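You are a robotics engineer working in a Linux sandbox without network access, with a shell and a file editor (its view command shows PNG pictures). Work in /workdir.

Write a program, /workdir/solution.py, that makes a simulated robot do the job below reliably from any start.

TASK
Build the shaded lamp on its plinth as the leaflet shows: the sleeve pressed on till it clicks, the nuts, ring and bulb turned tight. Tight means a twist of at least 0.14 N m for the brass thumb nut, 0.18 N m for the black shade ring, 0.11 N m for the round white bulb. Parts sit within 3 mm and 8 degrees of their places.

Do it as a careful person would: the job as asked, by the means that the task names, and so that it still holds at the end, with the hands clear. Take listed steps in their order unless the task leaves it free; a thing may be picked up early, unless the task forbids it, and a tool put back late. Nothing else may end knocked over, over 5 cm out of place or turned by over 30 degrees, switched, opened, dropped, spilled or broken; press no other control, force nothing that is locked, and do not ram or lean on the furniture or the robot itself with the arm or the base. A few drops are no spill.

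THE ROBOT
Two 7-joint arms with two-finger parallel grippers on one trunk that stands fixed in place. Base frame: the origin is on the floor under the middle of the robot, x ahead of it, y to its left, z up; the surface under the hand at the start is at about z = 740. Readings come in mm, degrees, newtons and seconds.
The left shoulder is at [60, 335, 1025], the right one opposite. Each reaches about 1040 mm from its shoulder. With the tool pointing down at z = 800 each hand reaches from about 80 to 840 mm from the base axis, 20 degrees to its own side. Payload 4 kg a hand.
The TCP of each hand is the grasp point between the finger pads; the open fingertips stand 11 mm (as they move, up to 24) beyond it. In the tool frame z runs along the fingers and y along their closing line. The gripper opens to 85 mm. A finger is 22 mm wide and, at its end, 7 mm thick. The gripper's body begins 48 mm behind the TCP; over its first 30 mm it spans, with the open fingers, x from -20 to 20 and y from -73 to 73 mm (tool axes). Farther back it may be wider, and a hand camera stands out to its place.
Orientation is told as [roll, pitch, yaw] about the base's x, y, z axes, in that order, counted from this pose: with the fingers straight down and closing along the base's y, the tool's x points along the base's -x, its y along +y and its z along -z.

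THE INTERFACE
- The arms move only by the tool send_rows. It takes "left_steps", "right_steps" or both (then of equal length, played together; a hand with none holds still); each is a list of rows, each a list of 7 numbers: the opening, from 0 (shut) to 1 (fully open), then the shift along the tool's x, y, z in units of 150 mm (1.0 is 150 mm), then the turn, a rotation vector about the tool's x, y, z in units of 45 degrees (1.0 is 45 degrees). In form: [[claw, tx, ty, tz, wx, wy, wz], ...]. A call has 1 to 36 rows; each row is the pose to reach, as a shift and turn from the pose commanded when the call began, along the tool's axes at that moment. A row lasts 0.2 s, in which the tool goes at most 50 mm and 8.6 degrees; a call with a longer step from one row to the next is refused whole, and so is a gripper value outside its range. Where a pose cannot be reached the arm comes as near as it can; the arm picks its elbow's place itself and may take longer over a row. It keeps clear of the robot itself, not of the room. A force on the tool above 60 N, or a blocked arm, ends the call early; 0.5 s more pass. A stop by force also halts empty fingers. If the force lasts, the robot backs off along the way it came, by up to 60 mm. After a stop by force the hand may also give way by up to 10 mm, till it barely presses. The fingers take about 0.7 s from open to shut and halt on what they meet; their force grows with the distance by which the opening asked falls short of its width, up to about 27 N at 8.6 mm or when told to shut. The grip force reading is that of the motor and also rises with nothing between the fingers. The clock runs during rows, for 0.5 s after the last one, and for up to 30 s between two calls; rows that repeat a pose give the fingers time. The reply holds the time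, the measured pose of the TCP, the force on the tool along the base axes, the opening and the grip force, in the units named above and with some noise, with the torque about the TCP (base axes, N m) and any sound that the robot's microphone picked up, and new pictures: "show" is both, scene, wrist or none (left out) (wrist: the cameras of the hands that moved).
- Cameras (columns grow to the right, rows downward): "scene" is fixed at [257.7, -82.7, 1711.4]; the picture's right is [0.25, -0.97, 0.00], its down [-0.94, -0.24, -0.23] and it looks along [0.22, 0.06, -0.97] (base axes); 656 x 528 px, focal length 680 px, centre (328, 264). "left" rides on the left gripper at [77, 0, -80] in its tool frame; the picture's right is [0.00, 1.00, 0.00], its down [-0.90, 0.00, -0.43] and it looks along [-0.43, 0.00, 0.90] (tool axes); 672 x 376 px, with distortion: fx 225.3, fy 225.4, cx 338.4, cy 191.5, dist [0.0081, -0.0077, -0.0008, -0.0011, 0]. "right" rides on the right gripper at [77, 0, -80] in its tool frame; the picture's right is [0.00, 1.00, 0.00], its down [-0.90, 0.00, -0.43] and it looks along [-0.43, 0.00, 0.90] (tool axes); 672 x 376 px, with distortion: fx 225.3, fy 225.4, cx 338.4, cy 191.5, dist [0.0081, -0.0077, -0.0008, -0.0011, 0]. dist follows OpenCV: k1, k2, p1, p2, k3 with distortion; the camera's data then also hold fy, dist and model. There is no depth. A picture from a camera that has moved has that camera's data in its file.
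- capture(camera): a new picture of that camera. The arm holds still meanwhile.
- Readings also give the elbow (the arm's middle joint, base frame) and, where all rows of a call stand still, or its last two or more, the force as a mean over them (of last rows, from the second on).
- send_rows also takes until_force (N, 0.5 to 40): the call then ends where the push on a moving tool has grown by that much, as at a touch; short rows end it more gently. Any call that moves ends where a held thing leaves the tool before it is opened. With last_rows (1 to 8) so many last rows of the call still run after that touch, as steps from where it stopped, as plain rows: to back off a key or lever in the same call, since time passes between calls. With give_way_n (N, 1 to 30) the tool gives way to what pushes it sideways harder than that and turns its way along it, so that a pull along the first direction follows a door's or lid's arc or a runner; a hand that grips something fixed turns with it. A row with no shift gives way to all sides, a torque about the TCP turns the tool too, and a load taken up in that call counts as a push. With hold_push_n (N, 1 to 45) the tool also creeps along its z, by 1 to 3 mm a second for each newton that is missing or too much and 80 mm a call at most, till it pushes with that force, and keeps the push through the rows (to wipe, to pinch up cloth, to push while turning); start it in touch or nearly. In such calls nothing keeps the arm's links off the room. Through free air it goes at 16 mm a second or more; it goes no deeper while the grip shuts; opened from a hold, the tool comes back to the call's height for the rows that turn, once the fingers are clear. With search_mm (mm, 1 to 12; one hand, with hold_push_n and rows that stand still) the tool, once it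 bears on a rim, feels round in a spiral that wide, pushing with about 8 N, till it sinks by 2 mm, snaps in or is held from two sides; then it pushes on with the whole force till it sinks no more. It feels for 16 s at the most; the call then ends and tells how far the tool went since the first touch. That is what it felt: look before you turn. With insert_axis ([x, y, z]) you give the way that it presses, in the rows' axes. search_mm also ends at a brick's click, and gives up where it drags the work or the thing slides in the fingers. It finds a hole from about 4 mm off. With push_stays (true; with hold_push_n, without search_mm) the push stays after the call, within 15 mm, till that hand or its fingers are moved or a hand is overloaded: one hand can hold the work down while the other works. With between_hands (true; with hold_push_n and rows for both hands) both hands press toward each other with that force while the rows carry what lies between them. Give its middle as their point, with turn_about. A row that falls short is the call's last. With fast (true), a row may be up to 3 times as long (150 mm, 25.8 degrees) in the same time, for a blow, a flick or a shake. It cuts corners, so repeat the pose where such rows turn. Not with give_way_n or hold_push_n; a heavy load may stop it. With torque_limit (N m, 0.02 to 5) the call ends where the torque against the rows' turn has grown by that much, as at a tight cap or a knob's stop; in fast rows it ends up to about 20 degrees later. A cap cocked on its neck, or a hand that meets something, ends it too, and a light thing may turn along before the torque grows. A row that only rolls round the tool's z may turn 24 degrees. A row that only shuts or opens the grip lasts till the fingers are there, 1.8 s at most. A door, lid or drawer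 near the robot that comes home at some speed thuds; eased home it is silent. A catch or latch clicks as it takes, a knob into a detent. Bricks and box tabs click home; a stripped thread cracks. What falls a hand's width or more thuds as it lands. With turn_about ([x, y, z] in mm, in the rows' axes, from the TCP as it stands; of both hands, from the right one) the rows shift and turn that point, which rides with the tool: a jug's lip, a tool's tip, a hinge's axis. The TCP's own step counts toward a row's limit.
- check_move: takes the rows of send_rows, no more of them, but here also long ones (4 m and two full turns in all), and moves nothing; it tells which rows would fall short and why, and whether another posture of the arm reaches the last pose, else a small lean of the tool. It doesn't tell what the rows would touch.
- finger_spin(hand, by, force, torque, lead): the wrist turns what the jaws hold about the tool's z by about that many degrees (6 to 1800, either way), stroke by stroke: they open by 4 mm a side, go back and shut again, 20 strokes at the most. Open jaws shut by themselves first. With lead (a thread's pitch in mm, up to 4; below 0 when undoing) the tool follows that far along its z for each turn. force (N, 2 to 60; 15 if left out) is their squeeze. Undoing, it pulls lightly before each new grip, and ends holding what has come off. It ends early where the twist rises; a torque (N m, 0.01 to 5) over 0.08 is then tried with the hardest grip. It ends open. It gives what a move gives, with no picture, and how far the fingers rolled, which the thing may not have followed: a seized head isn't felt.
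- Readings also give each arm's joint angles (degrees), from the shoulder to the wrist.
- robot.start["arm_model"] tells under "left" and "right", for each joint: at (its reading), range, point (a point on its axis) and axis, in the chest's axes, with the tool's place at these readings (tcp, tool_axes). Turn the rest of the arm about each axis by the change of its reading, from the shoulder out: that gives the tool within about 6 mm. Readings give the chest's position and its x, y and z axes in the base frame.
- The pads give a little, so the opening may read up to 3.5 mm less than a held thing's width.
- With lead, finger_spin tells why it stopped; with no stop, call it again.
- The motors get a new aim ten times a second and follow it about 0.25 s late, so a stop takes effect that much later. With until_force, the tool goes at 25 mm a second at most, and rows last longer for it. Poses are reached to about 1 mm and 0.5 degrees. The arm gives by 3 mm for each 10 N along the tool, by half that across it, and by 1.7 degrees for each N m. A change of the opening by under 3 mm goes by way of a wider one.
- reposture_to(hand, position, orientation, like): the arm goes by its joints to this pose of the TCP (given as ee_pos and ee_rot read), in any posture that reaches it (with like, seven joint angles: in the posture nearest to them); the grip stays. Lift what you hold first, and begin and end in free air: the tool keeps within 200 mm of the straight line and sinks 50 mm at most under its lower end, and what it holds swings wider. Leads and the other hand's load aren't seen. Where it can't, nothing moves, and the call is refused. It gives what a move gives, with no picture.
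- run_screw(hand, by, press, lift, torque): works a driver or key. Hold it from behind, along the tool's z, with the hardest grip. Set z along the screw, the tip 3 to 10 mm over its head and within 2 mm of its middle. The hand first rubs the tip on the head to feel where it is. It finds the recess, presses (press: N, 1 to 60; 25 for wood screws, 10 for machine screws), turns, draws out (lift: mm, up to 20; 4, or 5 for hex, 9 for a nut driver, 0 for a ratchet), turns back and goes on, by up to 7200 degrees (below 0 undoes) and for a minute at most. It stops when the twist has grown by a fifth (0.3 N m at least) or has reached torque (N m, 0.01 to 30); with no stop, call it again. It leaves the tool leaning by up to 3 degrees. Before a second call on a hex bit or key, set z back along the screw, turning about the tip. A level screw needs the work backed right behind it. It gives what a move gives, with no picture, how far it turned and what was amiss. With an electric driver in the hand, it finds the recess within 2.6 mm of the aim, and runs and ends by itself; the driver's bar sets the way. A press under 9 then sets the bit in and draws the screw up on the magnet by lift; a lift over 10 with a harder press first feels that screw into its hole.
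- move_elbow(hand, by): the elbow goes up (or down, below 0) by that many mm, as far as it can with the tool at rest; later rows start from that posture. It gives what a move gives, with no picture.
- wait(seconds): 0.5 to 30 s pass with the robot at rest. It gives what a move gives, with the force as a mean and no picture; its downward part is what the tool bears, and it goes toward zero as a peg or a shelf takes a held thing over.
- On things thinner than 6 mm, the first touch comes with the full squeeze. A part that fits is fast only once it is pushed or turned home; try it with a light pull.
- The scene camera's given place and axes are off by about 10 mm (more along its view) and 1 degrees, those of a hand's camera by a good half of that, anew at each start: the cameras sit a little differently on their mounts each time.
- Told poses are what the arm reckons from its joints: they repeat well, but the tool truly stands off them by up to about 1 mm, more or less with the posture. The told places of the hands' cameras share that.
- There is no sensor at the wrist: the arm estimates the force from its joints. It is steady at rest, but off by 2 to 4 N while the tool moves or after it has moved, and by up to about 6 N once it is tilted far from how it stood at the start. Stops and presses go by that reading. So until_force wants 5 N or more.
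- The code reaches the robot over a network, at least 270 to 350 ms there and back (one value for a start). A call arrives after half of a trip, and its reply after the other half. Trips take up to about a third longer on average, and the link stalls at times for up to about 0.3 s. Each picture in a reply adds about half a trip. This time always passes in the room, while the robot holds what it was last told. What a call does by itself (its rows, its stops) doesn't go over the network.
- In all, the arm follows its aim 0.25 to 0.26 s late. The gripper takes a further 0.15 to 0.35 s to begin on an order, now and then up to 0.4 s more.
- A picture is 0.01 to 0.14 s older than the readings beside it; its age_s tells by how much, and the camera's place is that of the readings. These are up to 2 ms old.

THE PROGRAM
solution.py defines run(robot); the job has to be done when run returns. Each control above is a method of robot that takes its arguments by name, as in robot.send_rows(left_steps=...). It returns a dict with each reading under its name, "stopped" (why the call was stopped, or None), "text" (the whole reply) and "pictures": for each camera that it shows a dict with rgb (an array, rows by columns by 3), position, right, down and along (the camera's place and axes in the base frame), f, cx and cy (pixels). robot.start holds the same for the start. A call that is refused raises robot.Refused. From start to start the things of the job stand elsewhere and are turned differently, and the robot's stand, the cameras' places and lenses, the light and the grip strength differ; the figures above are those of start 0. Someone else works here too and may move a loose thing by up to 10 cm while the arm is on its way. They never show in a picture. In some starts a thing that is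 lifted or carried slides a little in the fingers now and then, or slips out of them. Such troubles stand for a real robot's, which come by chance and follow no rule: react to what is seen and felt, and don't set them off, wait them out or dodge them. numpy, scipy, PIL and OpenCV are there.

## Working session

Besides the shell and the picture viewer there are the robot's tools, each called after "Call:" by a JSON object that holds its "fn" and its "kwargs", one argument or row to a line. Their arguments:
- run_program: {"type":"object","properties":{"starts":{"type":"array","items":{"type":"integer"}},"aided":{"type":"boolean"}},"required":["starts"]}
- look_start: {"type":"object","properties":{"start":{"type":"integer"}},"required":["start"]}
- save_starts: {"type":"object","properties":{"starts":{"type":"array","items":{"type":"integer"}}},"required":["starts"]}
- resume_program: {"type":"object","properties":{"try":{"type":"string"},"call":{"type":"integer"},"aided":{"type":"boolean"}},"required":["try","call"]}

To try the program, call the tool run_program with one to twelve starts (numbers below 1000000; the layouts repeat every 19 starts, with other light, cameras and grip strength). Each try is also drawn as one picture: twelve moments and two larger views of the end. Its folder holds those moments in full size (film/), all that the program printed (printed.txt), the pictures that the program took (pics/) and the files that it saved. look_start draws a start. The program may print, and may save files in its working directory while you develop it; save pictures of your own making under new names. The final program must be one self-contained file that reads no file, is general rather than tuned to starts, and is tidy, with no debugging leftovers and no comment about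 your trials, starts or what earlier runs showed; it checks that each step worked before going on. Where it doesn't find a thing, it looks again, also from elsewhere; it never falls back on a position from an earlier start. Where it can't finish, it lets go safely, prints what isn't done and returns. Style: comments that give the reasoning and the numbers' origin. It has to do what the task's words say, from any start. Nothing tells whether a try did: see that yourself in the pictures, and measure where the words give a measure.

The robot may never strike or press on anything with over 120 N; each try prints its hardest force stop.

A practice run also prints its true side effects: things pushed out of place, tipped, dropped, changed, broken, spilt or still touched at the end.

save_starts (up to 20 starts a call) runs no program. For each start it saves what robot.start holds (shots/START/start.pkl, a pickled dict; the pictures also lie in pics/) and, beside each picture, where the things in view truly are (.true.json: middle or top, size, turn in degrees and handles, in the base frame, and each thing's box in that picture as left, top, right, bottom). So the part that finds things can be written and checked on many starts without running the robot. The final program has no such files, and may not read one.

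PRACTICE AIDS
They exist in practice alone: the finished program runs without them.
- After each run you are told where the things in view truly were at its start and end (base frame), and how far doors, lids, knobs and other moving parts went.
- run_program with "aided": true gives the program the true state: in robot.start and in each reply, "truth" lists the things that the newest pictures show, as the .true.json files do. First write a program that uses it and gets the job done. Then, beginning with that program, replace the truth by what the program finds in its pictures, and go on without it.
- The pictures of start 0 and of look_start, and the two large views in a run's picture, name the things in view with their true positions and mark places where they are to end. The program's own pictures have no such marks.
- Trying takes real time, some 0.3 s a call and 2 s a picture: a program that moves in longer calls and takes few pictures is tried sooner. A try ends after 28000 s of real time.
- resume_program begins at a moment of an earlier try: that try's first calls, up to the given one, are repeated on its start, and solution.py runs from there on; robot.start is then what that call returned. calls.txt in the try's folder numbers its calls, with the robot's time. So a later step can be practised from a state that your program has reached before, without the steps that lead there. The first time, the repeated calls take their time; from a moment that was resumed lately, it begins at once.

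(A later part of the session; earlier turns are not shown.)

```bash
cd /workdir; sed -n 282,360p dev/src/f_job.py; cat dev/src/e_arm.py
```

```text
        flat = abs(self.bench.relief(self.things(part), 0)(points)) < 0.5
        room = 5 * cv2.distanceTransform(np.uint8(flat), cv2.DIST_L2, 5) - part.shape.radius * (1 if part.shape.round else 0.6)
        merit = np.minimum(room, 35) - 0.08 * np.linalg.norm(points - self.plinth.pose.p, axis=2)
        spots = []
        for _ in range(3):
            spots.append(points[np.unravel_index(merit.argmax(), merit.shape)])
            merit[np.linalg.norm(points - spots[-1], axis=2) < 50] = -1e3
        return spots

    def goals(self, part, final):
        """Where a part may be put next, as (cost, pose)."""
        spins = range(0, 360, 15 if final else 30) if part.shape.round else (0, 180)
        if final:
            return [(0, self.seat(part).spun(spin)) for spin in spins]
        # Let go within 15 degrees of upright, it settles so. One that is upside down can't be
        # turned over in one go: it is laid on its side first, or at least moved to where it can be.
        tilts = [(0, 0)]
        if part.shape.round:
            tilts += [(15, 15)] + [(60, 90), (70, 100)] * (part.pose.tilt > 115) + [(200, 90), (250, 180)] * (part.pose.tilt > 45)
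        goals = []
        for (rank, spot), (cost, tilt), spin in itertools.product(enumerate(self.free_spots(part)), tilts, spins):
            for sign in (1, -1) if tilt else (1,):
                R = self.plinth.pose.spun(spin).R @ turn([0, 1, 0], sign * tilt)
                middle = spot - ((part.shape.rims - part.shape.middle) @ R[2]).min() * UP
                goals.append((cost + 4 * rank, Pose(middle - R @ part.shape.middle, R)))
        return goals

    def options(self, part, final, margin):
        """Plans to take the part to a goal, cheapest first. The pads keep that margin from other things."""
        tight, wide = (self.bench.relief(self.things(part), margin + more) for more in (0, 5.5))
        width = part.grip[1]

        def weigh(arm, tool, opening):
            """The cost of having the open hand there, and how much higher it would have to be."""
            lean = angle(tool.axis, -UP)
            cost = arm.strain(tool) + 0.3 * lean if lean < 62 else math.inf
            if cost == math.inf:
                return cost, 0
            pads, body = hand_points(round(opening))
            pads = tool(np.vstack([pads, hand_points(round(width))[0], pads - 30 * UP]))
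            body = tool(np.vstack([body, body - 30 * UP]) if lean > 10 else body)
            gap = min(tight(pads).min() - 1, wide(body).min() - 3)
            return cost + 15 * (wide(pads).min() < min(gap, 0)), max(-gap, 0)

        goals, options = self.goals(part, final), []
        starts = [part.pose.spun(spin) for spin in (range(0, 360, 15) if part.shape.round else (0, 180))]
        for (own, grasp, hold), arm in itertools.product(grasps(part, not final or part.shape is BULB), self.arms):
            if len(options) > 12 and own > options[12][0] - 10:
                break
            openings = [(0, 10 + grasp.gap(hold)[1] / 4)] if part.shape is SHADE else [(0, width + 18), (12, width + 8)]
            picks = []
            for start, (extra, opening) in itertools.product(starts, openings):
                cost, low = weigh(arm, start @ grasp, opening)
                if cost < math.inf and low < 2.5:
                    cost += 40 * sum(o == opening and max(pose.gap(start @ grasp)) < 8 for pose, o in part.misses)
                    picks.append((cost + extra + 25 * low + 0.06 * arm.pose.gap(start @ grasp)[1], start, opening))
            picks = sorted(picks, key=lambda p: p[0])[:3]
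            puts = []
            for extra, goal in goals if picks else ():
                cost, low = weigh(arm, goal @ hold, width + 8)
                if cost < math.inf and low < (2.5 if final else 7) + (part.thread.length if final and part.thread else 0):
                    turned = abs(arm.posture(goal @ hold)[0] - arm.posture(picks[0][1] @ grasp)[0])
                    puts.append((cost + extra + 8 * low + 0.03 * turned, goal if final else goal.shifted(low * UP)))
            for (a, start, opening), (b, goal) in itertools.product(picks, sorted(puts, key=lambda p: p[0])[:2]):
                options.append((own + a + b + 10 * (arm is not self.arm), Plan(arm, grasp, hold, opening, start, goal, final)))
            options.sort(key=lambda o: o[0])
        return [plan for _, plan in options]

    def plan(self, part):
        """Straight onto the lamp if it can be; else onto the mat first; at a pinch brushing past
        its neighbours. A tilted nut always goes by the mat, as it must sit true in the fingers."""
        for margin, final in itertools.product((1.5, -2), (False,) if part.shape is NUT and part.pose.tilt > 12 else (True, False)):
            for plan in self.options(part, final, margin)[:12]:
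                arm, there = plan.arm, plan.start @ plan.grasp
                self.use(arm)
                stops = [arm.pose, there @ Pose(-55 * UP), there, there.shifted(40 * UP),
                         (plan.goal @ plan.hold).shifted((part.entry + 20) * UP), plan.goal @ plan.hold]
                if arm.reaches(sum((arm.route(a, b) for a, b in zip(stops, stops[1:])), [])):
                    return plan


# ---------------------------------------------------------------- the arms

class Trouble(Exception):
    """A step went amiss; another try may mend it."""


class Link:
    """The robot's controls, with its latest readings."""

    def __init__(self, robot):
        self.robot, self.reading = robot, dict(robot.start)
        self.clicked = False    # the sleeve's catch was heard to take, and not to let go since

    def __call__(self, control, **arguments):
        try:
            reply = getattr(self.robot, control)(**arguments)
        except self.robot.Refused as refusal:
            raise Trouble(f'{control} was refused: {refusal}')
        self.reading.update(reply)
        for line in reply['text'].splitlines():
            if line.startswith('heard'):
                for sound in re.findall('snap|pop', line):
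                    self.clicked = sound == 'snap'
        return reply


class Arm:
    UPPER, FORE, HAND = 421, 314, 310   # shoulder to elbow to wrist to TCP, from the arm's model

    def __init__(self, link, side):
        self.link, self.side, self.out = link, side, 1 if side == 'left' else -1
        self.shoulder = np.array([60, 335 * self.out, 1025])
        self.rest = Pose([380, 440 * self.out, 1060], tool_axes(yaw=70 * self.out))    # above the leaflets
        self.aim, self.opening = self.pose, 85      # what it was last told
        self.strength = 27                          # of its full grip, till that has been read
        self.mount, self.mat = np.zeros(6), None    # of its camera
        self.held, self.in_hand = None, None        # a part, and its pose in the tool frame

    @property
    def pose(self):
        return Pose(self.link.reading[self.side + '_ee_pos'], tool_axes(*self.link.reading[self.side + '_ee_rot']))

    @property
    def width(self):
        return self.link.reading[self.side + '_grip_width']

    @property
    def grip_force(self):
        return self.link.reading[self.side + '_finger_force']

    def twist(self):
        """The torque against a forward roll of the upright tool, as a mean at rest."""
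        return self.link('wait', seconds=0.5)[self.side + '_torque'][2]

    @property
    def wound(self):
        """The last joint's reading, signed so that it rises as the tool rolls forward."""
        return self.out * self.link.reading[self.side + '_joint angles'][6]

    @property
    def flipped(self):
        """The wrist has passed through straight, and now bends the other way, near its stops."""
        return self.link.reading[self.side + '_joint angles'][5] < 0

    def posture(self, pose=None):
        """The last joint's angle (+-175 at most; it falls as the tool rolls forward), the wrist's
        bend (117 at most) and the wrist's distance from the shoulder (245 to 735 mm). For a pose
        yet to be reached, the elbow is reckoned up and 25 degrees outward, as the arm carries it."""
        elbow = self.link.reading[self.side + '_elbow'] - self.shoulder if pose is None else None
        pose = pose or self.pose
        wrist = pose(-self.HAND * UP) - self.shoulder
        reach = np.linalg.norm(wrist)
        if elbow is None:
            line = wrist / reach
            up = unit(UP - line * line[2])
            along = (self.UPPER ** 2 - self.FORE ** 2 + reach ** 2) / (2 * reach)
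            across = math.sqrt(max(self.UPPER ** 2 - along ** 2, 0))
            elbow = along * line + across * (0.91 * up + 0.42 * self.out * np.cross(up, line))
        forearm = (wrist - elbow) @ pose.R
        return math.degrees(math.atan2(forearm[1], forearm[0])), angle(forearm, UP), reach

    def strain(self, pose):
        """0 for a pose that is easy to take, more near the joints' ends, infinite beyond them."""
        roll, bend, reach = self.posture(pose)
        over = np.array([abs(roll) - 115, bend - 97, 40 - bend, (reach - 680) / 1.5, (305 - reach) / 1.5])
        return np.maximum(over, 0).sum() if over.max() < 33 else math.inf

    def route(self, start, end, step=40):
        """Poses along the straight line, a row apart. The tool rolls the way round that keeps
        its last joint off the stops."""
        lean = Rotation.from_matrix(swing(start.axis, end.axis)).as_rotvec(degrees=True)
        rest = (turn(lean, 1) @ start.R).T @ end.R
        roll = math.degrees(math.atan2(rest[1, 0], rest[0, 0]))
        here = start.gap(self.pose)
        by_joint = self.posture(None if here[1] < 3 and here[0] < 150 else start)[0] - self.posture(end)[0]
        if abs(by_joint - roll) > 200 and abs(roll) > 20:
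            roll = by_joint + wrap(roll - by_joint)
        count = math.ceil(max(np.linalg.norm(end.p - start.p) / step, math.hypot(roll, *lean) / 8, 1))
        return [Pose(start.p + (end.p - start.p) * k, turn(lean, k) @ start.R).spun(roll * k)
                for k in np.arange(1, count + 1) / count]

    def row(self, step):
        return [self.opening / 85, *map(float, step.p / 150),
                *map(float, Rotation.from_matrix(step.R).as_rotvec(degrees=True) / 45)]

    def reaches(self, poses):
        into = self.aim.inverse()
        rows = [self.row(into @ pose) for pose in poses[::-1][::math.ceil(len(poses) / 36)][::-1]]
        try:
            return 'fall short' not in self.link('check_move', **{self.side + '_steps': rows})['text']
        except Trouble:
            return False

    def send(self, rows, harmless='asked', **options):
        """Plays the rows, and returns whether one of the harmless stops ended them."""
        reply = self.link('send_rows', **{self.side + '_steps': rows}, **options)
        stopped, last = reply['stopped'] or '', Pose(np.multiply(rows[-1][1:4], 150), turn(rows[-1][4:], 45))
        # Rows count from the pose last told. The joints stick and slip by half a mm about that,
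        # and give under a load, so it is reckoned on from the rows, as the robot does.
        if "row's line" in stopped and 'until_force' in options:
            self.aim = self.aim @ Pose(unit(last.p) * (unit(last.p) @ self.aim.inverse()(self.pose.p)))
        else:
            self.aim = self.pose if stopped or 'out of reach' in reply['text'] else self.aim @ last
        if stopped and not re.search(harmless, stopped):
            raise Trouble(stopped)
        return bool(stopped)

    def trim(self):
        """After a move through the air: draws the reckoning a little towards the reading."""
        off = self.aim.inverse() @ self.pose
        self.aim = self.aim @ Pose(0.3 * off.p, turn(Rotation.from_matrix(off.R).as_rotvec(degrees=True), 0.3))

    def follow(self, poses, **options):
        """Goes through the poses, in calls of at most 36 rows and under half a turn."""
        while poses:
            here = self.aim
            count = next((k for k, pose in enumerate(poses[:36]) if here.gap(pose)[1] > 165), min(len(poses), 36))
            if self.send([self.row(here.inverse() @ pose) for pose in poses[:count]], **options):
                return True
            far, turned = self.aim.gap(poses[count - 1])
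            if far > 5 or turned > 4:
                raise Trouble(f'the {self.side} arm fell short')
            if not options and here.gap(self.aim)[0] > 20:
                self.trim()
            poses = poses[count:]
        return False

    def move(self, goal, step=25):
        far, turned = self.aim.gap(goal)
        if far > 0.3 or turned > 0.3:
            self.follow(self.route(self.aim, goal, step))

    def feel(self, goal, force=7, step=2):
        """Goes slowly towards the goal and returns whether it met something. A stop acts 0.25 s
        late, which at 2 mm a row adds about 8 N."""
        return self.follow(self.route(self.aim, goal, step), until_force=force)

    def grip(self, opening):
        opening = float(np.clip(opening, 0, 85))
        if opening != self.opening:
            self.opening = opening
            self.send([self.row(Pose())], 'left the tool')
        if not opening:
            self.strength = max(self.grip_force, 15)

    def squeeze(self, width, force):
        """The fingers' force grows evenly, to their full strength at 8.6 mm; friction takes 1.3 N.
        They would strike a firm grip at speed, so they stop first at the least step short of it."""
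        opening = width - 8.6 * (force + 1.3) / self.strength
        for _ in range(3):
            if force > 6:
                self.grip(opening + 3.1)
            self.grip(opening)
            if self.grip_force < force + 10:
                return
            self.grip(width + 7)    # now and then the gripper shuts with its full force instead
        raise Trouble('the gripper will not close lightly')

    def roll(self, degrees, pitch=0.0, rate=12, **options):
        """Turns the tool about its z, following a thread of that pitch, and returns how far it got.
        Above 14 degrees a row the last joint can't keep up, and the whole arm swings to help it."""
        start, count = self.aim, math.ceil(abs(degrees) / rate)
        self.send([[self.opening / 85, 0, 0, float(pitch * part / 360 / 150), 0, 0, float(part / 45)]
                   for part in degrees * np.arange(1, count + 1) / count], 'asked|left the tool', **options)
        x, y, _ = start.R.T @ self.aim.R[:, 0]
        return degrees / 2 + wrap(math.degrees(math.atan2(y, x)) - degrees / 2)

    def unwind(self, x=400):
        """Takes a plain posture high over the bench, whatever way the joints were wound."""
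        self.link('reposture_to', hand=self.side, position=[x, 260 * self.out, 1060],
                  orientation=[0, 8, 25 * self.out], like=[-10, 25, -30, 85, 10, 75, 125])
        self.aim = self.pose

    def view(self, picture=None):
        """A new picture, or a given one, with what the hand and its load hide marked."""
        view = View(picture or self.link('capture', camera=self.side)['pictures'][self.side], self.mount)
        view.mat = self.mat
        for slab in hand_slabs(self.width)[:5]:
            view.block(self.pose(slab.reshape(-1, 3)))
        return view
```

```bash
cd /workdir; cat dev/src/b_shapes.py; cat dev/hooks.py; cat dev/x_exp.py; cat w/ecommon.py; cat dev/lg.sh dev/sl.sh dev/mk.sh
```

```text
# The kit, in mm, as measured in the hand cameras' pictures. A corner's third entry says how
# much its edge counts: faint and crowded edges less, small sharp holes more.
TABLE = 740         # as the task states it
TRIES = 8           # of each step
STUD = 45           # from the plinth's middle, along its length
PLINTH_BACK = 50    # its middle from the board's, towards the leaflet
BULB_BLOCK = (-67, -215, 0)     # a wooden block with a hole, in the board's frame
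PLINTH = Shape(Piece([(0, 0), (8, 0), (8, 19, 1), (5, 22, 0.5), (0, 22)], core=(62, 42)),
               *[Piece([(0, 22), (2.4, 22), (2.4, 35, 1), (0, 35)], at=(x, 0)) for x in (-STUD, STUD)])
BOARD = Shape(Piece([(0, 0), (8, 0), (8, 12, 1), (3.4, 12, 1), (0, 12)], core=(117, 260)))
HOLDER = Shape(Piece([(0, 0), (11.8, 0.5, 0.7), (12, 5.8, 1), (0, 6)], core=(46, 10)),
               Piece([(15, 6, 0.7), (19.1, 5.8, 0.5), (19.5, 14, 0.5), (14.9, 14, 1)]),
               *[Piece([(2.9, 0), (4, 0), (4, 6), (2.9, 6, 3)], at=(x, 0)) for x in (-STUD, STUD)])
NUT = Shape(Piece([(2.5, 0, 2), (6.1, 0, 1), (6.1, 3.6, 0.5), (10.8, 3.6, 1), (10.9, 11.7, 1), (2.5, 12, 2)]))
INSERT = Shape(Piece([(0, 0), (13.9, 0, 1), (14, 15.8, 1), (11.7, 16.6, 0.7), (8.4, 16.6, 1), (3.9, 16.6),
                      (3.9, 17.4, 1), (0, 18)]))
SLEEVE = Shape(Piece([(14.5, 0.4, 0.5), (19.5, 0, 1), (19.5, 13.5), (24.9, 13.5, 1), (25, 16.8, 1), (19.5, 17),
                      (19.5, 39.7, 1), (14.6, 39.8, 1)]))
SHADE = Shape(Piece([(20.8, 0), (36.5, 0), (60, 19.8), (58.8, 20.9, 1), (36, 1.2), (20.8, 1.1, 2)]))
RING = Shape(Piece([(20.4, 0.5, 1), (27.6, 0.2, 1), (27.6, 12.7, 1), (20.4, 12.8, 1)]))
BULB = Shape(Piece([(0, 0), (5, 0), (12.9, 5.5, 1), (13.1, 24.5, 1), (14, 30), (17, 40), (20.4, 46.5), (22.5, 56),
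                    (19.5, 67.2), (11.2, 75.5), (0, 78.5)], ball=(22.5, 56, 44)))


@dataclass
class Thread:
    pitch: float
    turns: float            # from its start to its seat
    tight: float            # N m, as the task asks
    light: float            # N, the grip that runs it down
    firm: float             # N, a grip that slips at about twice the twist asked (friction 0.6)

    @property
    def length(self):
        return self.pitch * self.turns


@dataclass(eq=False)
class Part:
    name: str
    shape: Shape
    colour: str
    seat: tuple             # its origin when it is home, in the plinth's frame
    entry: float            # how far above that it first meets what it goes on
    grip: tuple             # height of the grasp on its axis, width there, how far the tips pass it
    thread: Thread = None
    pose: Pose = None       # None while it is not known
    placed: bool = False    # it has been put on the lamp
    left: float = 0         # of its thread, reckoned from the turns made since
    tight: bool = False
    home: bool = False      # it was seen to be on its seat
    misses: tuple = ()      # the tool's poses and openings at which it could not be grasped


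def kit():
    """The parts in the leaflet's order."""
    return [Part('holder', HOLDER, 'white', (0, 0, 22), 13, (4, 44, 2.5)),
            *[Part('thumb nut', NUT, 'brass', (x, 0, 28), 7, (8, 21.8, 3.5), Thread(0.8, 6, 0.14, 10, 19)) for x in (-STUD, STUD)],
            Part('insert', INSERT, 'beige', (0, 0, 28), 8, (14, 28, 4)),
            Part('sleeve', SLEEVE, 'black', (0, 0, 36), 10, (31, 39, 8)),
            Part('shade', SHADE, 'white', (0, 0, 53.5), 22.5, (16.2, 3, 6.6)),
            Part('shade ring', RING, 'black', (0, 0, 54.6), 21.4, (9, 55.4, 3), Thread(2.6, 3, 0.18, 4.5, 10)),
            Part('bulb', BULB, 'white', (0, 0, 46.6), 29.4, (56, 44.4, 12), Thread(3.6, 2.5, 0.11, 2.6, 9.5))]


# ======== development hooks
import builtins, time, os, traceback, pickle, resource
_log = open('log.txt', 'w'); _T0 = time.time(); _J = [None]
def L(*a): builtins.print('%4.0f/%4.0f' % (_J[0].link.reading['time'] if _J[0] else 0, time.time() - _T0), *a, file=_log, flush=True)
def print(*a): L('##', *a); (str(a[0]).startswith(('The lamp', 'Stopped', 'The hands')) and builtins.print(*[str(x)[:110] for x in a]))
def r1(x): return np.round(x, 1).tolist()
_KEY = {'plinth': 'lamp plinth', 'holder': 'porcelain', 'thumb nut': 'thumb nut', 'insert': 'contact insert', 'sleeve': 'sleeve', 'shade': 'enamel', 'shade ring': 'shade ring', 'bulb': 'white bulb'}
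_TR = {}
def vs(part, pose):
    if pose is None: return 'NONE'
    c = pose(part.shape.height / 2 * UP); s = f'{r1(c)} tilt {pose.tilt:.0f}'
    T = [t for t in _TR.get('now', []) if _KEY[part.name] in t['name']]
    if T:
        t = min(T, key=lambda t: np.linalg.norm(c - t['centre'])); s += f" | err {r1(c - t['centre'])} true tilt {t['tilt']}"
    return s
_call = Link.__call__; _N = [0]; _JF = [5]
def call(self, control, **kw):
    try: r = _call(self, control, **kw)
    except Trouble as t: L('  REFUSED', t); raise
    _N[0] += 1
    if r.get('truth'): _TR['now'] = r['truth']
    side = kw.get('hand') or kw.get('camera') or ('left' if 'left_steps' in kw else 'right' if 'right_steps' in kw else _J[0].arm.side)
    ex = [x[:170] for x in r['text'].split('\n') if not x.startswith(('left_', 'right_', 'time', 'chest', 'left joints', 'right joints', 'every row', 'stopped'))]
    if control == 'check_move':
        if ex: L('   check', ex)
    elif control == 'capture': L('   pic', side)
    else:
        g = self.reading; rows = kw.get(side + '_steps', [])
        L(f'   {_N[0]} {side[0].upper()} {control if control != "send_rows" else len(rows)}', 'f%d' % kw['until_force'] if 'until_force' in kw else '', g[side + '_ee_pos'], g[side + '_ee_rot'], 'F', g[side + '_ft_force'], 'Tz', g[side + '_torque'][2], 'w', g[side + '_grip_width'], g[side + '_finger_force'], 'j', np.round(g[side + '_joint angles']).astype(int).tolist()[_JF[0]:], (r['stopped'] or '').replace('the force on the tool changed by as much as was asked', 'TOUCH').replace('the commanded pose', 'cmd')[11:110], ex or '')
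    return r
Link.__call__ = call
_send = Arm.send
def send(self, rows, *a, **o):
    told = self.aim @ Pose(np.multiply(rows[-1][1:4], 150), turn(rows[-1][4:], 45))
    r = _send(self, rows, *a, **o); _E.append(self.pose.p - told.p)
    if not r and np.linalg.norm(_E[-1]) > 1.5: L('      off', r1(_E[-1]))
    return r
_E = []; Arm.send = send
_fit = fit; _F = [None]
def fit(shape, pose, views, *a, **k):
    r = _fit(shape, pose, views, *a, **k); _F[0] = r; _F.append(r); del _F[1:-6]; return r
_locate = locate
def locate(part, views, bench, others, places, was=None):
    t = time.time(); p = _locate(part, views, bench, others, places, was)
    L('  locate', part.name, places.shape[:2], vs(part, p), '%.1fs' % (time.time() - t)); return p
def hook(name, before=None, after=None):
    f = getattr(Job, name)
    def g(self, *a, **k):
        L(' >', name, *[x.name for x in a if isinstance(x, Part)])
        s = before(self, *a) if before else None
        try: r = f(self, *a, **k)
        except Trouble as t: L(' !', name, t); raise
        if after: L(' <', name, after(self, r, s, *a))
        return r
    setattr(Job, name, g)
hook('survey', after=lambda j, r, s: f'board {r1(j.bench.board.p)} foot {j.bench.foot.round(2)} mounts {[r1(a.mount) for a in j.arms]} plinth {r1(j.plinth.pose.p)}')
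hook('plan', after=lambda j, p, s, part: p and f'{p.arm.side} final {p.final} lean {angle(p.grasp.axis, -UP):.0f} grasp {r1(p.grasp.p)} open {p.opening:.0f} picktilt {angle((p.start @ p.grasp).axis, -UP):.0f} posture {r1(p.arm.posture(p.start @ p.grasp))} -> {r1(p.goal.p)} tilt {p.goal.tilt:.0f} posture {r1(p.arm.posture(p.goal @ p.hold))}')
hook('find_lamp', before=lambda j, part, *a: j.base_of(part).pose, after=lambda j, r, s, part, *a: f'{j.base_of(part).name} moved {r1(j.base_of(part).pose.p - s.p)} {s.gap(j.base_of(part).pose)[1]:.2f}deg share {_F[0][1]:.2f} n {_F[0][2]:.0f} ' + vs(j.base_of(part), j.base_of(part).pose))
hook('see_held', before=lambda j, v: j.arm.in_hand, after=lambda j, r, s, v: f'moved {r1(j.arm.in_hand(j.arm.held.shape.middle) - s(j.arm.held.shape.middle))} {angle(s.axis, j.arm.in_hand.axis):.1f}deg shares {[round(float(f[1]), 2) for f in _F[-4:]]} ' + vs(j.arm.held, j.arm.pose @ j.arm.in_hand))
hook('inspect', after=lambda j, r, s, part: f'left {r if r is None else round(float(r), 1)} shares {[round(float(f[1]), 2) for f in _F[-3:]]} ' + vs(part, part.pose))
hook('screw', after=lambda j, r, s, part, *a: f'tight {part.tight} left {part.left:.1f}')
hook('find_axis', after=lambda j, r, s, part: f'{np.round(r, 2)} was {r1(part.pose.p)} z {_F[0][0].p[2]:.1f} share {_F[0][1]:.2f} ' + vs(part, _F[0][0]))
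_tw = Arm.twist; _TW = []
def twist(self):
    _TW.append(_tw(self))
    if len(_TW) % 2 == 0: L('  PROOF', round(_TW[-2] - _TW[-1], 2), self.link.clicked)
    return _TW[-1]
Arm.twist = twist
for _n in ('pick_up', 'put_on', 'set_down', 'recover', 'look_round', 'click_home', 'straighten'): hook(_n)
def _state(j):
    P = lambda p: None if p is None else (p.p, p.R)
    return dict(board=P(j.bench.board), foot=j.bench.foot, things=[(P(t.pose), t.placed, t.home, t.left, t.tight) for t in [j.plinth] + j.parts], arm=j.arms.index(j.arm),
                arms=[(a.mount, a.mat, P(a.aim), a.opening, a.strength) for a in j.arms], clicked=j.link.clicked, n=_N[0])
def _load(j, f):
    s = pickle.load(open(f, 'rb')); P = lambda p: None if p is None else Pose(*p); b = P(s['board']); _N[0] = s['n']
    y = np.linspace(-100, 100, 40); j.bench = Bench(b, b(np.c_[s['foot'][0] + s['foot'][1] * y + 50 * math.tan(math.radians(36)), y, 0 * y + 50]))
    for t, (p, *r) in zip([j.plinth] + j.parts, s['things']): t.pose = P(p); t.placed, t.home, t.left, t.tight = r
    for a, (m, mat, aim, o, st) in zip(j.arms, s['arms']): a.mount, a.mat, a.aim, a.opening, a.strength = m, mat, P(aim), o, st
    j.arm, j.link.clicked = j.arms[s['arm']], s['clicked']
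_mount = Job.mount
def mount(self, part):
    pickle.dump(_state(self), open(f'state_{_N[0]}.pkl', 'wb')); L('=== mount', part.name, 'at call', _N[0]); _mount(self, part)
Job.mount = mount
_init = Job.__init__
def init(self, robot): _init(self, robot); _J[0] = self
Job.__init__ = init
_run = run
def run(robot):
    try: _run(robot)
    except Exception: L(traceback.format_exc()); builtins.print(traceback.format_exc()[-600:])
    L('aim error median', np.median(np.abs(_E), 0).round(2))
_find = Job.find
def find(self, part, views):
    if views and _TR.get('now') and (part.pose is None or part.pose.tilt > 3 or any(_KEY[part.name] in t['name'] and (t['tilt'] > 3 or np.linalg.norm(part.pose(part.shape.height / 2 * UP) - t['centre']) > 6 and part.shape is not NUT) for t in _TR['now']) or part.shape in (NUT, INSERT)):
        V = [dict(rgb=cv2.imencode('.png', v.rgb)[1], f=v.f, centre=v.centre, K=v.K, size=v.size, pose=(v.pose.p, v.pose.R), free=v.free, mat=v.mat) for v in views]
        pickle.dump(dict(state=_state(self), part=self.parts.index(part), views=V, truth=_TR['now']), open(f'find_{_N[0]}.pkl', 'wb'))
    return _find(self, part, views)
Job.find = find

# ---- experiment helpers
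def exp_begin(robot, side):
    job = Job(robot); _JF[0] = 7; arm = job.arms[side == 'right']; job.link.clicked = True; arm.opening = round(arm.width); return job, job.link, arm
def spin(arm, **k):
    L('spin', k); r = arm.link('finger_spin', hand=arm.side, **k); arm.aim = arm.pose; arm.opening = min(arm.width, 85); return r
def upright(arm, p): arm.move(Pose(p, swing(arm.aim.axis, -UP) @ arm.aim.R))
def j7(arm): return arm.out * arm.link.reading[arm.side + '_joint angles'][6]
def peek(arm, *keys):
    r = arm.link('capture', camera=arm.side)
    T = [(t['name'].split()[-1], t['centre'], t['yaw'], t['tilt']) for t in r['truth'] if any(k in t['name'] for k in keys or ('shade ring', 'sleeve', 'plinth'))]
    L('   truth', T); return {t[0]: t for t in T}
def resnap(arm):
    for k in range(4):
        if arm.link.clicked: return
        L('RESNAP'); arm.grip(arm.width + 8); arm.aim = p = arm.pose; arm.grip(0); arm.move(p.shifted(12 * UP), 3); arm.feel(p.shifted(-1 * UP), 10, 2)
        if not arm.link.clicked: arm.feel(p.shifted(-7 * UP), 18, 1)
        arm.grip(arm.width + 8); arm.move(p); L('clicked', arm.link.clicked)
def safe(f, *a, **k):
    try: return f(*a, **k)
    except Trouble as t: L('   (trouble)', str(t)[:60])
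def roll(arm, degrees, feed=0.0, rate=23.5, **o):
    count = math.ceil(abs(degrees) / rate + 1e-6)
    return safe(arm.send, [[arm.opening / 85, 0, 0, float(feed * k / 150), 0, 0, float(degrees * k / 45)] for k in np.arange(1, count + 1) / count], **o)
K = ('sleeve', 'bulb', 'plinth')
AX = np.array([575.2, -39.8])
def begin405(robot):
    job = Job(robot); _JF[0] = 6; _load(job, '/workdir/runs/023_start114/state_44.pkl'); _N[0] = 0
    arm = job.arm = job.arms[1]
    for a in job.arms: a.aim, a.opening = a.pose, round(a.width)
    bulb = job.parts[-1]; bulb.placed = True; bulb.pose = Pose([*AX, 807.7]); job.link.clicked = True
    return job, job.link, arm, bulb
def resnap3(arm):
    for k in range(2):
        if arm.link.clicked: return
        L('RESNAP3'); arm.grip(53); z = peek(arm, *K)['bulb'][1][2]; upright(arm, [*AX, z + 27]); p = arm.aim; arm.grip(0)
        arm.move(p.shifted(12 * UP), 3); safe(arm.feel, p.shifted(-1 * UP), 10, 2); arm.grip(48)
        arm.move(Pose([*AX, 846], p.R), 4); safe(arm.feel, Pose([*AX, 839], p.R), 10, 2)
        if not arm.link.clicked: safe(arm.feel, Pose([*AX, 831], p.R), 18, 1)
        safe(arm.move, Pose([*AX, 846], p.R), 3); arm.grip(53); safe(arm.move, p, 6); arm.move(p, 6); L('clicked', arm.link.clicked)
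def joints(arm): L('        J', arm.link.reading[arm.side + '_joint angles'], 'err', r1(arm.pose.p - arm.aim.p))
def lathe(job, arm, bulb, first, last, z):
    """pictures at two opposite rolls; ends at wound = last"""
    views = []; s = np.sign(last - first)
    upright(arm, [*bulb.pose.p[:2], z])
    if abs(first - arm.wound) > 25: arm.roll(first - arm.wound, 0, 14); arm.trim()
    views.append(arm.view()); arm.roll(180 * s, 0, 14); arm.trim(); views.append(arm.view())
    p, share, n = fit(BULB, bulb.pose, views, (2, 2, 2), (0.01,) * 3, 3, [job.parts[-2]])
    L('  C', np.round(p.p, 2), round(share, 2)); bulb.pose = Pose(p.p)
    AX[:] = p.p[:2]
def stroke(job, arm, bulb, deg, opening, feed=0.0, rate=12, after=0):
    z = bulb.pose.p[2] + 56 + 10; s = np.sign(deg)
    lathe(job, arm, bulb, 60 * s, -120 * s, z)
    upright(arm, [*bulb.pose.p[:2], z]); arm.roll(6 * s); arm.trim()
    a = peek(arm, *K)['bulb']; arm.grip(opening); c0 = arm.link.clicked
    arm.roll(deg, feed, rate); b = peek(arm, *K)['bulb']; c1 = arm.link.clicked
    if after: arm.move(arm.aim.shifted(after * UP))
    arm.grip(52)
    L('RESULT', deg, opening, feed, 'slip', round(wrap(deg - (a[2] - b[2]))), 'z', a[1][2], b[1][2], 'clicked', c0, c1, arm.link.clicked)
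    bulb.pose.p[2] -= deg / 100
    resnap3(arm)
def firm(job, arm, bulb, opening, steps, rate=4):
    z = bulb.pose.p[2] + 56 + 10; s = np.sign(steps[0])
    lathe(job, arm, bulb, 120 * s, -60 * s, z)
    upright(arm, [*bulb.pose.p[:2], z]); arm.roll(6 * s); arm.trim()
    a = peek(arm, *K)['bulb']; arm.grip(opening); t0 = arm.twist; done = 0
    for d in steps:
        arm.roll(d, 0, rate); done += d; b = peek(arm, *K)['bulb']; L('FIRM', opening, 'rolled', done, 'bulb', wrap(a[2] - b[2]), 'twist', round(arm.twist - t0, 2), 'N', arm.link.reading['right_finger_force'], arm.link.clicked)
    t = arm.twist; arm.grip(52); L('FIRM open', round(t - arm.twist, 2), 'bulb', wrap(a[2] - peek(arm, *K)['bulb'][2]), arm.link.clicked)
    resnap3(arm)
#!/bin/bash
# lg.sh RUN_startS [from_time to_time]: short log (no moves) or full log between robot times
f=/workdir/runs/$1/log.txt
if [ -z "$2" ]; then grep -v -E '^ *[0-9]+/ *[0-9]+ +([0-9]+ [LR] |pic|> (plan|find_lamp|see_held|look_round|inspect|put_on|screw))' $f | sed -E 's/^ *([0-9]+)\/ *[0-9]+ +/\1 /; s/, /,/g; s/true tilt/tt/' | cut -c1-${W:-200}
else awk -F/ -v a=$2 -v b=$3 '$1+0>=a && $1+0<=b' $f | grep -v -E ' pic |> (plan|find_lamp|see_held)' | sed -E 's/^ *([0-9]+)\/ *[0-9]+ +/\1 /; s/, /,/g; s/true tilt/tt/; s/hand\): //' | cut -c1-${W:-260}; fi
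#!/bin/bash
# sl.sh RUN_startS: compact experiment log
grep -v ' pic ' /workdir/runs/$1/log.txt | sed -E "s/^ *([0-9]+)\/ *[0-9]+ +/\1 /; s/, /,/g; s/\.0([],])/\1/g; s/[()']//g; s/ hand://" | cut -c1-${W:-200}
#!/bin/bash
# mk.sh [extra files]: solution.py = sources + extras
cd /workdir; cat dev/src/*.py "$@" > solution.py; python -c "import ast;ast.parse(open('solution.py').read())" && wc -l solution.py
```

```bash
cd /workdir; W=220 dev/lg.sh 033_start157 | sed -n 1,200p | grep -n -A70 'mount thumb nut' | tail -90
```

```text
22:122 === mount thumb nut at call 64
23-122 > pick_up thumb nut
24-122 < plan left final True lean 0 grasp [0.0,0.0,29.0] open 40 picktilt 0 posture [55.0,51.5,541.2] -> [525.7,-84.1,780.0] tilt 0 posture [-17.4,66.2,633.8]
25-132 locate thumb nut (87,87) [437.6,-47.0,758.5] tilt 0 | err [0.6,1.0,0.5] tt 0 0.9s
26-132 < plan left final True lean 0 grasp [0.0,0.0,29.0] open 40 picktilt 0 posture [54.9,51.6,541.4] -> [525.7,-84.1,780.0] tilt 0 posture [-17.4,66.2,633.8]
27-147 < see_held moved [-0.0,-0.4,-0.4] 0.0deg shares [0.78,0.25,0.21,0.78] [526.0,-83.9,811.2] tilt 0 | err [1.0,0.1,1.2] tt 1
28-147 < find_lamp plinth moved [-0.1,-0.2,0.0] 0.05deg share 0.58 n 626 [525.6,-39.2,769.6] tilt 0 | err [0.6,0.8,0.6] tt 0
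29-163 < find_lamp plinth moved [-0.3,0.8,0.0] 0.03deg share 0.65 n 846 [525.4,-38.4,769.6] tilt 0 | err [0.4,0.6,0.6] tt 0
30-163 < inspect left 5.7 shares [0.22,0.73,0.73] [525.4,-83.5,791.8] tilt 0 | err [0.4,1.5,0.8] tt 0
31-169 > find_axis thumb nut
32-173 < find_axis [525.22 -84.27] was [525.4,-83.5,785.8] z 785.2 share 0.66 [525.2,-84.3,791.2] tilt 0 | err [0.2,0.7,0.2] tt 0
33-311 ! screw the gripper will not close lightly
34-311 ## The thumb nut is not on yet: the gripper will not close lightly.
35-311 > recover
36-311 > straighten
37:323 === mount thumb nut at call 154
38-331 < find_lamp plinth moved [-0.1,0.5,0.0] 0.78deg share 0.63 n 818 [525.3,-38.0,769.6] tilt 0 | err [0.3,1.0,0.6] tt 0
39-331 < inspect left 0.5 shares [0.69,0.7,0.67] [524.8,-83.0,786.5] tilt 0 | err [0.8,2.0,0.5] tt 0
40-337 > find_axis thumb nut
41-341 < find_axis [524.79 -84.63] was [524.8,-83.0,780.5] z 780.5 share 0.58 [524.8,-84.6,786.5] tilt 0 | err [0.8,0.4,0.5] tt 0
42-356 ! screw the gripper will not close lightly
43-356 ## The thumb nut is not on yet: the gripper will not close lightly.
44-356 > recover
45-357 > straighten
46:371 === mount thumb nut at call 180
47-375 off [-0.6,-0.2,-1.4]
48-379 < find_lamp plinth moved [0.1,-0.3,0.0] 0.00deg share 0.61 n 833 [525.4,-38.3,769.6] tilt 0 | err [0.4,0.7,0.6] tt 0
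49-379 < inspect left 0.4 shares [0.69,0.69,0.68] [524.8,-83.3,786.4] tilt 0 | err [0.8,1.7,0.4] tt 0
50-384 > find_axis thumb nut
51-389 < find_axis [524.94 -84.4 ] was [524.8,-83.3,780.4] z 780.4 share 0.63 [524.9,-84.4,786.4] tilt 0 | err [0.9,0.6,0.4] tt 0
52-403 ! screw the gripper will not close lightly
53-403 ## The thumb nut is not on yet: the gripper will not close lightly.
54-403 > recover
55-404 > straighten
56-406 off [-0.6,1.4,0.1]
57:418 === mount thumb nut at call 206
58-424 off [-0.9,0.4,-1.4]
59-426 < find_lamp plinth moved [-0.1,0.3,-0.0] 0.11deg share 0.63 n 833 [525.3,-38.0,769.6] tilt 0 | err [0.3,1.0,0.6] tt 0
60-426 < inspect left 0.6 shares [0.7,0.71,0.68] [524.6,-83.0,786.6] tilt 0 | err [0.6,2.0,0.6] tt 0
61-432 > find_axis thumb nut
62-436 < find_axis [524.73 -84.49] was [524.6,-83.0,780.6] z 780.6 share 0.62 [524.7,-84.5,786.6] tilt 0 | err [0.7,0.5,0.6] tt 0
63-450 ! screw the gripper will not close lightly
64-450 ## The thumb nut is not on yet: the gripper will not close lightly.
65-450 ## Stopped: 4 tries at the thumb nut failed. Not done: thumb nut,thumb nut,insert,sleeve,shade,shade ring,bulb
66-450 > recover
67-451 > straighten
68-468 aim error median [0.28 0.14 0.3 ]
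```

```bash
cd /workdir; W=220 dev/lg.sh 033_start164 | grep -A120 'mount thumb nut' | head -130
```

```text
124 === mount thumb nut at call 64
124 > pick_up thumb nut
130 < plan right final True lean 0 grasp [0.0,0.0,29.0] open 40 picktilt 0 posture [24.4,73.1,685.5] -> [425.4,14.7,780.5] tilt 0 posture [20.2,51.3,514.3]
141 locate thumb nut (87,87) [292.4,307.4,757.9] tilt 0 | err [0.4,0.4,-0.1] tt 0 1.2s
141 < plan right final True lean 0 grasp [0.0,0.0,29.0] open 40 picktilt 0 posture [24.4,73.2,686.1] -> [425.4,14.7,780.5] tilt 0 posture [20.2,51.3,514.3]
157 < see_held moved [0.0,0.4,0.6] 0.0deg shares [0.62,0.66,0.18,0.64] [426.1,15.0,811.6] tilt 0 | err [0.1,-0.0,-0.4] tt 0
157 < find_lamp plinth moved [-0.1,0.5,0.0] 0.06deg share 0.57 n 750 [425.4,60.2,770.0] tilt 0 | err [0.4,0.2,1.0] tt 0
161 off [0.5,-0.1,1.6]
164 off [0.7,-0.0,3.1]
165 off [0.7,0.1,3.1]
174 < find_lamp plinth moved [0.5,1.0,0.0] 0.25deg share 0.55 n 798 [425.9,61.2,770.0] tilt 0 | err [-0.1,0.2,1.0] tt 0
174 < inspect left 4.4 shares [0.26,0.67,0.67] [426.1,16.1,790.9] tilt 0 | err [0.1,1.1,-0.1] tt 0
180 > find_axis thumb nut
186 < find_axis [426.06  15.15] was [426.1,16.2,784.9] z 784.9 share 0.64 [426.1,15.1,790.9] tilt 0 | err [0.1,0.1,-0.1] tt 0
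325 < screw tight True left -0.3
332 < find_lamp plinth moved [-0.6,-0.5,0.0] 1.40deg share 0.65 n 838 [425.3,60.6,770.0] tilt 0 | err [0.3,-0.4,1.0] tt 0
332 < inspect left -0.3 shares [0.76,0.76,0.22] [424.4,15.6,786.2] tilt 0 | err [0.4,0.6,0.2] tt 0
332 ## The thumb nut is on.
332 === mount thumb nut at call 161
332 > pick_up thumb nut
332 check ["right hand would fall short: row 13,14,21 (row 13: the arm would meet the robot's body; short by 8.0 mm and 7.0 degrees; another posture of the arm reaches the last pos"]
332 check ["right hand would fall short: row 13,14,21 (row 13: the arm would meet the robot's body; short by 8.0 mm and 7.0 degrees; another posture of the arm reaches the last pos"]
332 check ["right hand would fall short: row 13,14,21 (row 13: the arm would meet the robot's body; short by 8.0 mm and 7.0 degrees; another posture of the arm reaches the last pos"]
347 off [-1.8,-0.0,0.8]
347 check ["left hand would fall short: row 14,15 (row 14: the arm would meet the robot's body; short by 35.0 mm and 5.0 degrees; another posture of the arm reaches the last pose)"]
347 check ["right hand would fall short: row 14,15,16,17,22 (row 14: the arm would meet the robot's body; short by 40.0 mm and 6.0 degrees; another posture of the arm reaches the"]
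347 check ["right hand would fall short: row 14 (row 14: the arm would meet the robot's body; short by 39.0 mm and 5.0 degrees; another posture of the arm reaches the last pose)"]
347 check ["right hand would fall short: row 14 (row 14: the arm would meet the robot's body; short by 39.0 mm and 5.0 degrees; another posture of the arm reaches the last pose)"]
347 check ["left hand would fall short: row 14,15 (row 14: the arm would meet the robot's body; short by 35.0 mm and 5.0 degrees; another posture of the arm reaches the last pose)"]
347 < plan right final False lean 150 grasp [-8.0,0.0,-15.9] open 40 picktilt 30 posture [128.2,50.3,463.4] -> [314.1,25.1,766.5] tilt 100 posture [7.2,74.4,368.2]
359 locate thumb nut (87,87) [230.3,-12.4,743.2] tilt 0 | err [0.3,0.6,-2.8] tt 180 0.9s
359 < plan right final True lean 0 grasp [0.0,0.0,29.0] open 40 picktilt 0 posture [69.8,33.1,368.0] -> [426.2,105.6,780.6] tilt 0 posture [48.4,58.8,580.5]
366 locate thumb nut (87,87) [230.1,-12.5,746.2] tilt 180 | err [0.1,0.5,0.2] tt 180 0.8s
366 check ["right hand would fall short: row 5,6,7 (row 5: the arm would meet the robot's body; short by 5.0 mm and 4.0 degrees; another posture of the arm reaches the last pose)"]
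366 check ["right hand would fall short: row 5,6,7 (row 5: the arm would meet the robot's body; short by 5.0 mm and 4.0 degrees; another posture of the arm reaches the last pose)"]
366 < plan right final False lean 150 grasp [-8.0,0.0,-15.9] open 40 picktilt 30 posture [128.2,50.3,463.7] -> [314.1,25.1,766.5] tilt 100 posture [7.2,74.4,368.2]
383 locate thumb nut (87,87) [230.2,-12.4,743.4] tilt 0 | err [0.2,0.6,-2.6] tt 180 0.9s
383 < plan right final True lean 0 grasp [0.0,0.0,29.0] open 40 picktilt 0 posture [69.8,33.1,368.1] -> [426.2,105.6,780.6] tilt 0 posture [48.4,58.8,580.5]
399 < see_held moved [0.0,0.6,1.6] 4.1deg shares [0.62,0.39,0.33,0.22] [426.9,106.2,810.2] tilt 4 | err [0.9,-0.8,-3.8] tt 180
399 < find_lamp plinth moved [-0.3,0.5,0.0] 0.22deg share 0.52 n 564 [425.0,61.2,770.0] tilt 0 | err [0.0,0.2,1.0] tt 0
415 < find_lamp plinth moved [0.2,0.0,0.0] 0.55deg share 0.57 n 776 [425.2,61.2,770.0] tilt 0 | err [0.2,0.2,1.0] tt 0
415 < inspect left -3.1 shares [0.57,0.29,0.28] [425.9,106.2,783.5] tilt 0 | err [0.9,0.2,-2.5] tt 180
421 > find_axis thumb nut
428 < find_axis [425.34 106.69] was [425.9,106.2,777.5] z 777.4 share 0.38 [425.3,106.7,783.4] tilt 0 | err [0.3,0.7,-2.6] tt 180
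523 off [0.1,0.1,1.7]
524 off [-0.0,-0.1,1.6]
534 off [0.3,0.2,2.6]
540 off [0.0,0.7,2.3]
542 off [-0.2,0.4,2.4]
648 < screw tight False left -1.3
655 < find_lamp plinth moved [-0.0,0.0,0.0] 0.11deg share 0.58 n 790 [425.2,61.2,770.0] tilt 0 | err [0.2,0.2,1.0] tt 0
655 < inspect left -3.0 shares [0.57,0.28,0.29] [425.8,106.2,783.6] tilt 0 | err [0.8,0.2,-2.4] tt 180
655 ## The thumb nut is not on yet: the thumb nut is not yet tight.
655 > recover
655 > straighten
664 === mount thumb nut at call 333
671 < find_lamp plinth moved [-0.2,0.1,0.0] 0.04deg share 0.55 n 819 [425.0,61.3,770.0] tilt 0 | err [-0.0,0.3,1.0] tt 0
671 < inspect left -2.5 shares [0.56,0.31,0.3] [425.5,106.3,784.1] tilt 0 | err [0.5,0.3,-1.9] tt 180
677 > find_axis thumb nut
684 < find_axis [425.87 106.8 ] was [425.5,106.3,778.1] z 777.7 share 0.34 [425.9,106.8,783.7] tilt 0 | err [0.9,0.8,-2.3] tt 180
689 off [0.5,1.0,3.3]
691 off [1.3,1.1,3.1]
692 off [0.7,0.5,3.1]
694 off [0.9,0.4,3.1]
696 off [1.0,0.1,3.1]
697 off [1.4,-0.6,3.0]
699 off [1.0,-0.3,2.9]
700 off [1.0,-0.3,3.0]
702 off [1.0,-0.2,3.1]
703 off [1.3,-1.0,3.0]
704 off [1.3,-1.1,3.0]
706 off [0.7,-1.4,3.3]
707 off [0.3,-0.9,3.0]
709 off [0.2,-0.7,3.1]
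710 off [-0.5,-0.2,3.1]
712 off [-0.2,-0.3,3.1]
714 off [-0.1,-0.3,3.2]
715 off [-0.2,-0.3,3.2]
717 off [0.3,0.4,3.0]
718 off [1.3,0.7,3.1]
720 off [1.1,0.2,3.0]
721 off [1.3,-0.3,3.0]
723 off [1.2,-0.4,3.0]
724 off [1.3,-0.5,3.0]
726 off [1.3,-0.2,3.0]
795 < screw tight False left -2.7
802 < find_lamp plinth moved [0.4,-0.1,-0.0] 0.13deg share 0.59 n 777 [425.3,61.3,770.0] tilt 0 | err [0.3,0.3,1.0] tt 0
802 < inspect left -2.9 shares [0.56,0.27,0.29] [426.0,106.2,783.6] tilt 0 | err [-0.0,0.2,-2.4] tt 180
802 ## The thumb nut is not on yet: the thumb nut is not yet tight.
802 > recover
802 > straighten
810 === mount thumb nut at call 425
814 off [1.1,1.1,0.4]
817 < find_lamp plinth moved [-0.1,0.1,0.0] 0.05deg share 0.53 n 820 [425.2,61.4,770.0] tilt 0 | err [0.2,0.4,1.0] tt 0
817 < inspect left -2.6 shares [0.56,0.47,0.28] [425.8,106.3,783.9] tilt 0 | err [-0.2,0.3,-2.1] tt 180
821 off [1.0,0.2,1.2]
823 > find_axis thumb nut
830 < find_axis [426.13 106.66] was [425.8,106.3,777.9] z 777.7 share 0.37 [426.1,106.7,783.7] tilt 0 | err [0.1,0.7,-2.3] tt 180
939 < screw tight False left -4.1
946 < find_lamp plinth moved [0.4,-0.3,0.0] 0.12deg share 0.57 n 780 [425.6,61.1,770.0] tilt 0 | err [0.6,0.1,1.0] tt 0
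946 < inspect left -2.2 shares [0.48,0.27,0.29] [426.2,106.1,784.3] tilt 0 | err [0.2,-0.9,-1.7] tt 180
946 ## The thumb nut is not on yet: the thumb nut is not yet tight.
946 > recover
948 > straighten
956 === mount thumb nut at call 518
963 off [-1.3,-0.7,0.8]
963 < find_lamp plinth moved [0.1,0.2,0.0] 0.04deg share 0.55 n 806 [425.6,61.3,770.0] tilt 0 | err [0.6,0.3,1.0] tt 0
963 < inspect left -2.3 shares [0.53,0.25,0.29] [426.3,106.3,784.2] tilt 0 | err [0.3,-0.7,-1.8] tt 180
969 off [-1.5,0.6,-0.3]
969 > find_axis thumb nut
976 < find_axis [426.36 106.86] was [426.3,106.3,778.2] z 777.6 share 0.29 [426.4,106.9,783.6] tilt 0 | err [0.4,-0.1,-2.4] tt 180
982 off [0.6,-0.5,3.1]
1083 < screw tight False left -5.2
1090 < find_lamp plinth moved [0.1,0.1,0.0] 0.11deg share 0.59 n 784 [425.7,61.4,770.0] tilt 0 | err [0.7,0.4,1.0] tt 0
1090 < inspect left -2.6 shares [0.54,0.27,0.28] [426.3,106.4,784.0] tilt 0 | err [0.3,-0.6,-2.0] tt 180
1090 ## The thumb nut is not on yet: the thumb nut is not yet tight.
1090 ## Stopped: 4 tries at the thumb nut failed. Not done: thumb nut,insert,sleeve,shade,shade ring,bulb
1090 > recover
1091 > straighten
1101 aim error median [0.24 0.25 0.33]
```

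```bash
cd /workdir; W=200 dev/lg.sh 033_start157 270 312; W=200 dev/lg.sh 033_start157 341 357
```

```text
275 133 L 26  [525.3,-84.0,809.3] [-0.1,0.0,-68.5] F [-0.2,0.3,0.3] Tz 0.03 w 28.8 0.1 j [70,-130]  
276 134 L 1  [525.3,-84.3,810.3] [-0.1,-0.1,-68.7] F [0.1,-1.2,0.8] Tz -0.03 w 22.0 0.5 j [70,-130]  
278 135 L 1  [525.2,-84.3,810.3] [-0.2,-0.1,-68.7] F [0.2,-0.5,2.9] Tz 0.02 w 21.6 11.3 j [70,-130]  
284 136 L 25  [525.3,-84.1,809.4] [-0.2,-0.1,-9.0] F [-0.1,-2.5,1.3] Tz 0.17 w 21.6 10.7 j [64,135]  
285 137 L 1  [525.2,-84.1,809.3] [-0.2,-0.1,-8.9] F [-0.3,-1.0,1.6] Tz 0.11 w 29.1 0.1 j [64,134]  
291 138 L 25  [525.4,-83.7,809.2] [0.2,0.1,-69.4] F [-1.6,0.5,0.8] Tz -0.01 w 29.1 0.1 j [70,-129]  
292 139 L 1  [525.4,-84.0,809.5] [0.1,0.1,-69.6] F [-1.7,0.5,0.4] Tz 0.01 w 29.1 0.1 j [70,-129]  
293 140 L 1  [525.3,-84.0,809.4] [0.1,0.1,-69.1] F [-1.2,0.1,0.8] Tz -0.02 w 22.0 0.2 j [70,-129]  
294 141 L 1  [525.2,-84.0,809.4] [0.1,0.1,-69.1] F [-1.5,0.1,0.6] Tz -0.03 w 22.0 14.0 j [70,-129]  
298 142 L 10  [525.5,-85.2,808.9] [0.1,-0.1,170.7] F [-1.1,-0.4,0.7] Tz 0.13 w 21.2 11.0 j [64,-22]  
299 143 L 1  [525.5,-85.2,808.9] [0.1,-0.1,170.7] F [-1.1,0.6,0.9] Tz 0.11 w 28.8 0.2 j [64,-22]  
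300 144 L 1  [525.5,-85.3,809.0] [0.1,-0.1,170.7] F [-0.9,-1.2,0.8] Tz 0.15 w 21.2 11.9 j [64,-22]  
302 145 L 1  [525.5,-85.2,809.0] [0.1,-0.1,170.8] F [-1.0,-0.3,1.1] Tz 0.12 w 21.2 29.5 j [64,-22]  
303 146 L 1  [525.5,-85.2,808.9] [0.1,-0.1,170.8] F [-0.7,0.1,0.8] Tz 0.05 w 27.2 0.1 j [64,-22]  
305 147 L 1  [525.4,-85.2,809.0] [0.2,0.0,170.8] F [-0.3,-2.5,1.3] Tz 0.06 w 21.2 14.1 j [63,-22]  
306 148 L 1  [525.5,-85.2,809.0] [0.2,0.0,170.8] F [-0.7,-1.0,1.1] Tz 0.03 w 21.2 29.4 j [63,-22]  
307 149 L 1  [525.5,-85.1,809.0] [0.2,0.0,170.8] F [-0.7,-0.7,0.9] Tz 0.03 w 27.2 0.0 j [63,-22]  
309 150 L 1  [525.5,-85.2,809.1] [0.2,0.0,170.9] F [-0.8,-0.6,1.3] Tz 0.08 w 21.2 14.1 j [63,-22]  
310 151 L 1  [525.5,-85.2,809.1] [0.2,0.0,170.9] F [-0.8,-0.5,1.1] Tz 0.09 w 21.2 29.5 j [63,-22]  
311 152 L 1  [525.5,-85.2,809.1] [0.2,0.0,170.4] F [-0.9,-0.5,1.6] Tz -0.01 w 27.2 0.0 j [63,-22]  
311 ! screw the gripper will not close lightly
311 ## The thumb nut is not on yet: the gripper will not close lightly.
311 > recover
311 > straighten
341 166 L 15  [524.7,-83.4,808.6] [0.2,0.0,-150.1] F [-0.3,-1.0,0.6] Tz -0.03 w 30.0 0.0 j [62,-63]  
341 < find_axis [524.79 -84.63] was [524.8,-83.0,780.5] z 780.5 share 0.58 [524.8,-84.6,786.5] tilt 0 | err [0.8,0.4,0.5] tt 0
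343 168 L 1  [525.7,-84.5,809.8] [0.3,0.1,-150.0] F [-0.1,-1.7,-0.3] Tz 0.08 w 30.0 0.1 j [63,-63]  
344 169 L 1  [525.3,-84.6,809.6] [0.2,0.1,-150.0] F [0.5,-1.1,-0.1] Tz 0.1 w 21.6 14.6 j [63,-63]  
346 170 L 1  [525.3,-84.6,809.6] [0.2,0.1,-150.0] F [0.7,-1.0,-0.2] Tz 0.07 w 21.6 29.7 j [63,-63]  
347 171 L 1  [525.3,-84.6,809.7] [0.2,0.1,-150.0] F [0.7,-0.9,-0.2] Tz 0.06 w 27.6 0.1 j [63,-63]  
349 172 L 1  [525.3,-84.6,809.7] [0.2,0.1,-150.0] F [0.5,-1.0,0.2] Tz 0.09 w 21.6 14.8 j [63,-63]  
350 173 L 1  [525.3,-84.6,809.7] [0.2,0.1,-150.0] F [0.4,-0.9,0.2] Tz 0.1 w 21.6 30.1 j [63,-63]  
352 174 L 1  [525.3,-84.6,809.7] [0.2,0.1,-150.0] F [0.4,-0.8,0.3] Tz 0.11 w 27.6 0.1 j [63,-63]  
353 175 L 1  [525.3,-84.6,809.8] [0.2,0.1,-150.0] F [0.5,-1.1,0.2] Tz 0.11 w 21.6 14.4 j [63,-63]  
354 176 L 1  [525.3,-84.6,809.8] [0.2,0.1,-150.0] F [0.3,-1.1,0.1] Tz 0.11 w 21.6 29.8 j [63,-63]  
356 177 L 1  [525.3,-84.6,809.8] [0.2,0.1,-150.0] F [0.0,-1.1,0.4] Tz 0.04 w 27.6 0.0 j [63,-63]  
356 ! screw the gripper will not close lightly
356 ## The thumb nut is not on yet: the gripper will not close lightly.
356 > recover
357 178 L 1  [525.3,-84.6,809.8] [0.2,0.1,-150.0] F [0.0,-0.9,0.4] Tz 0.06 w 27.6 0.0 j [63,-63]  
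357 > straighten
```

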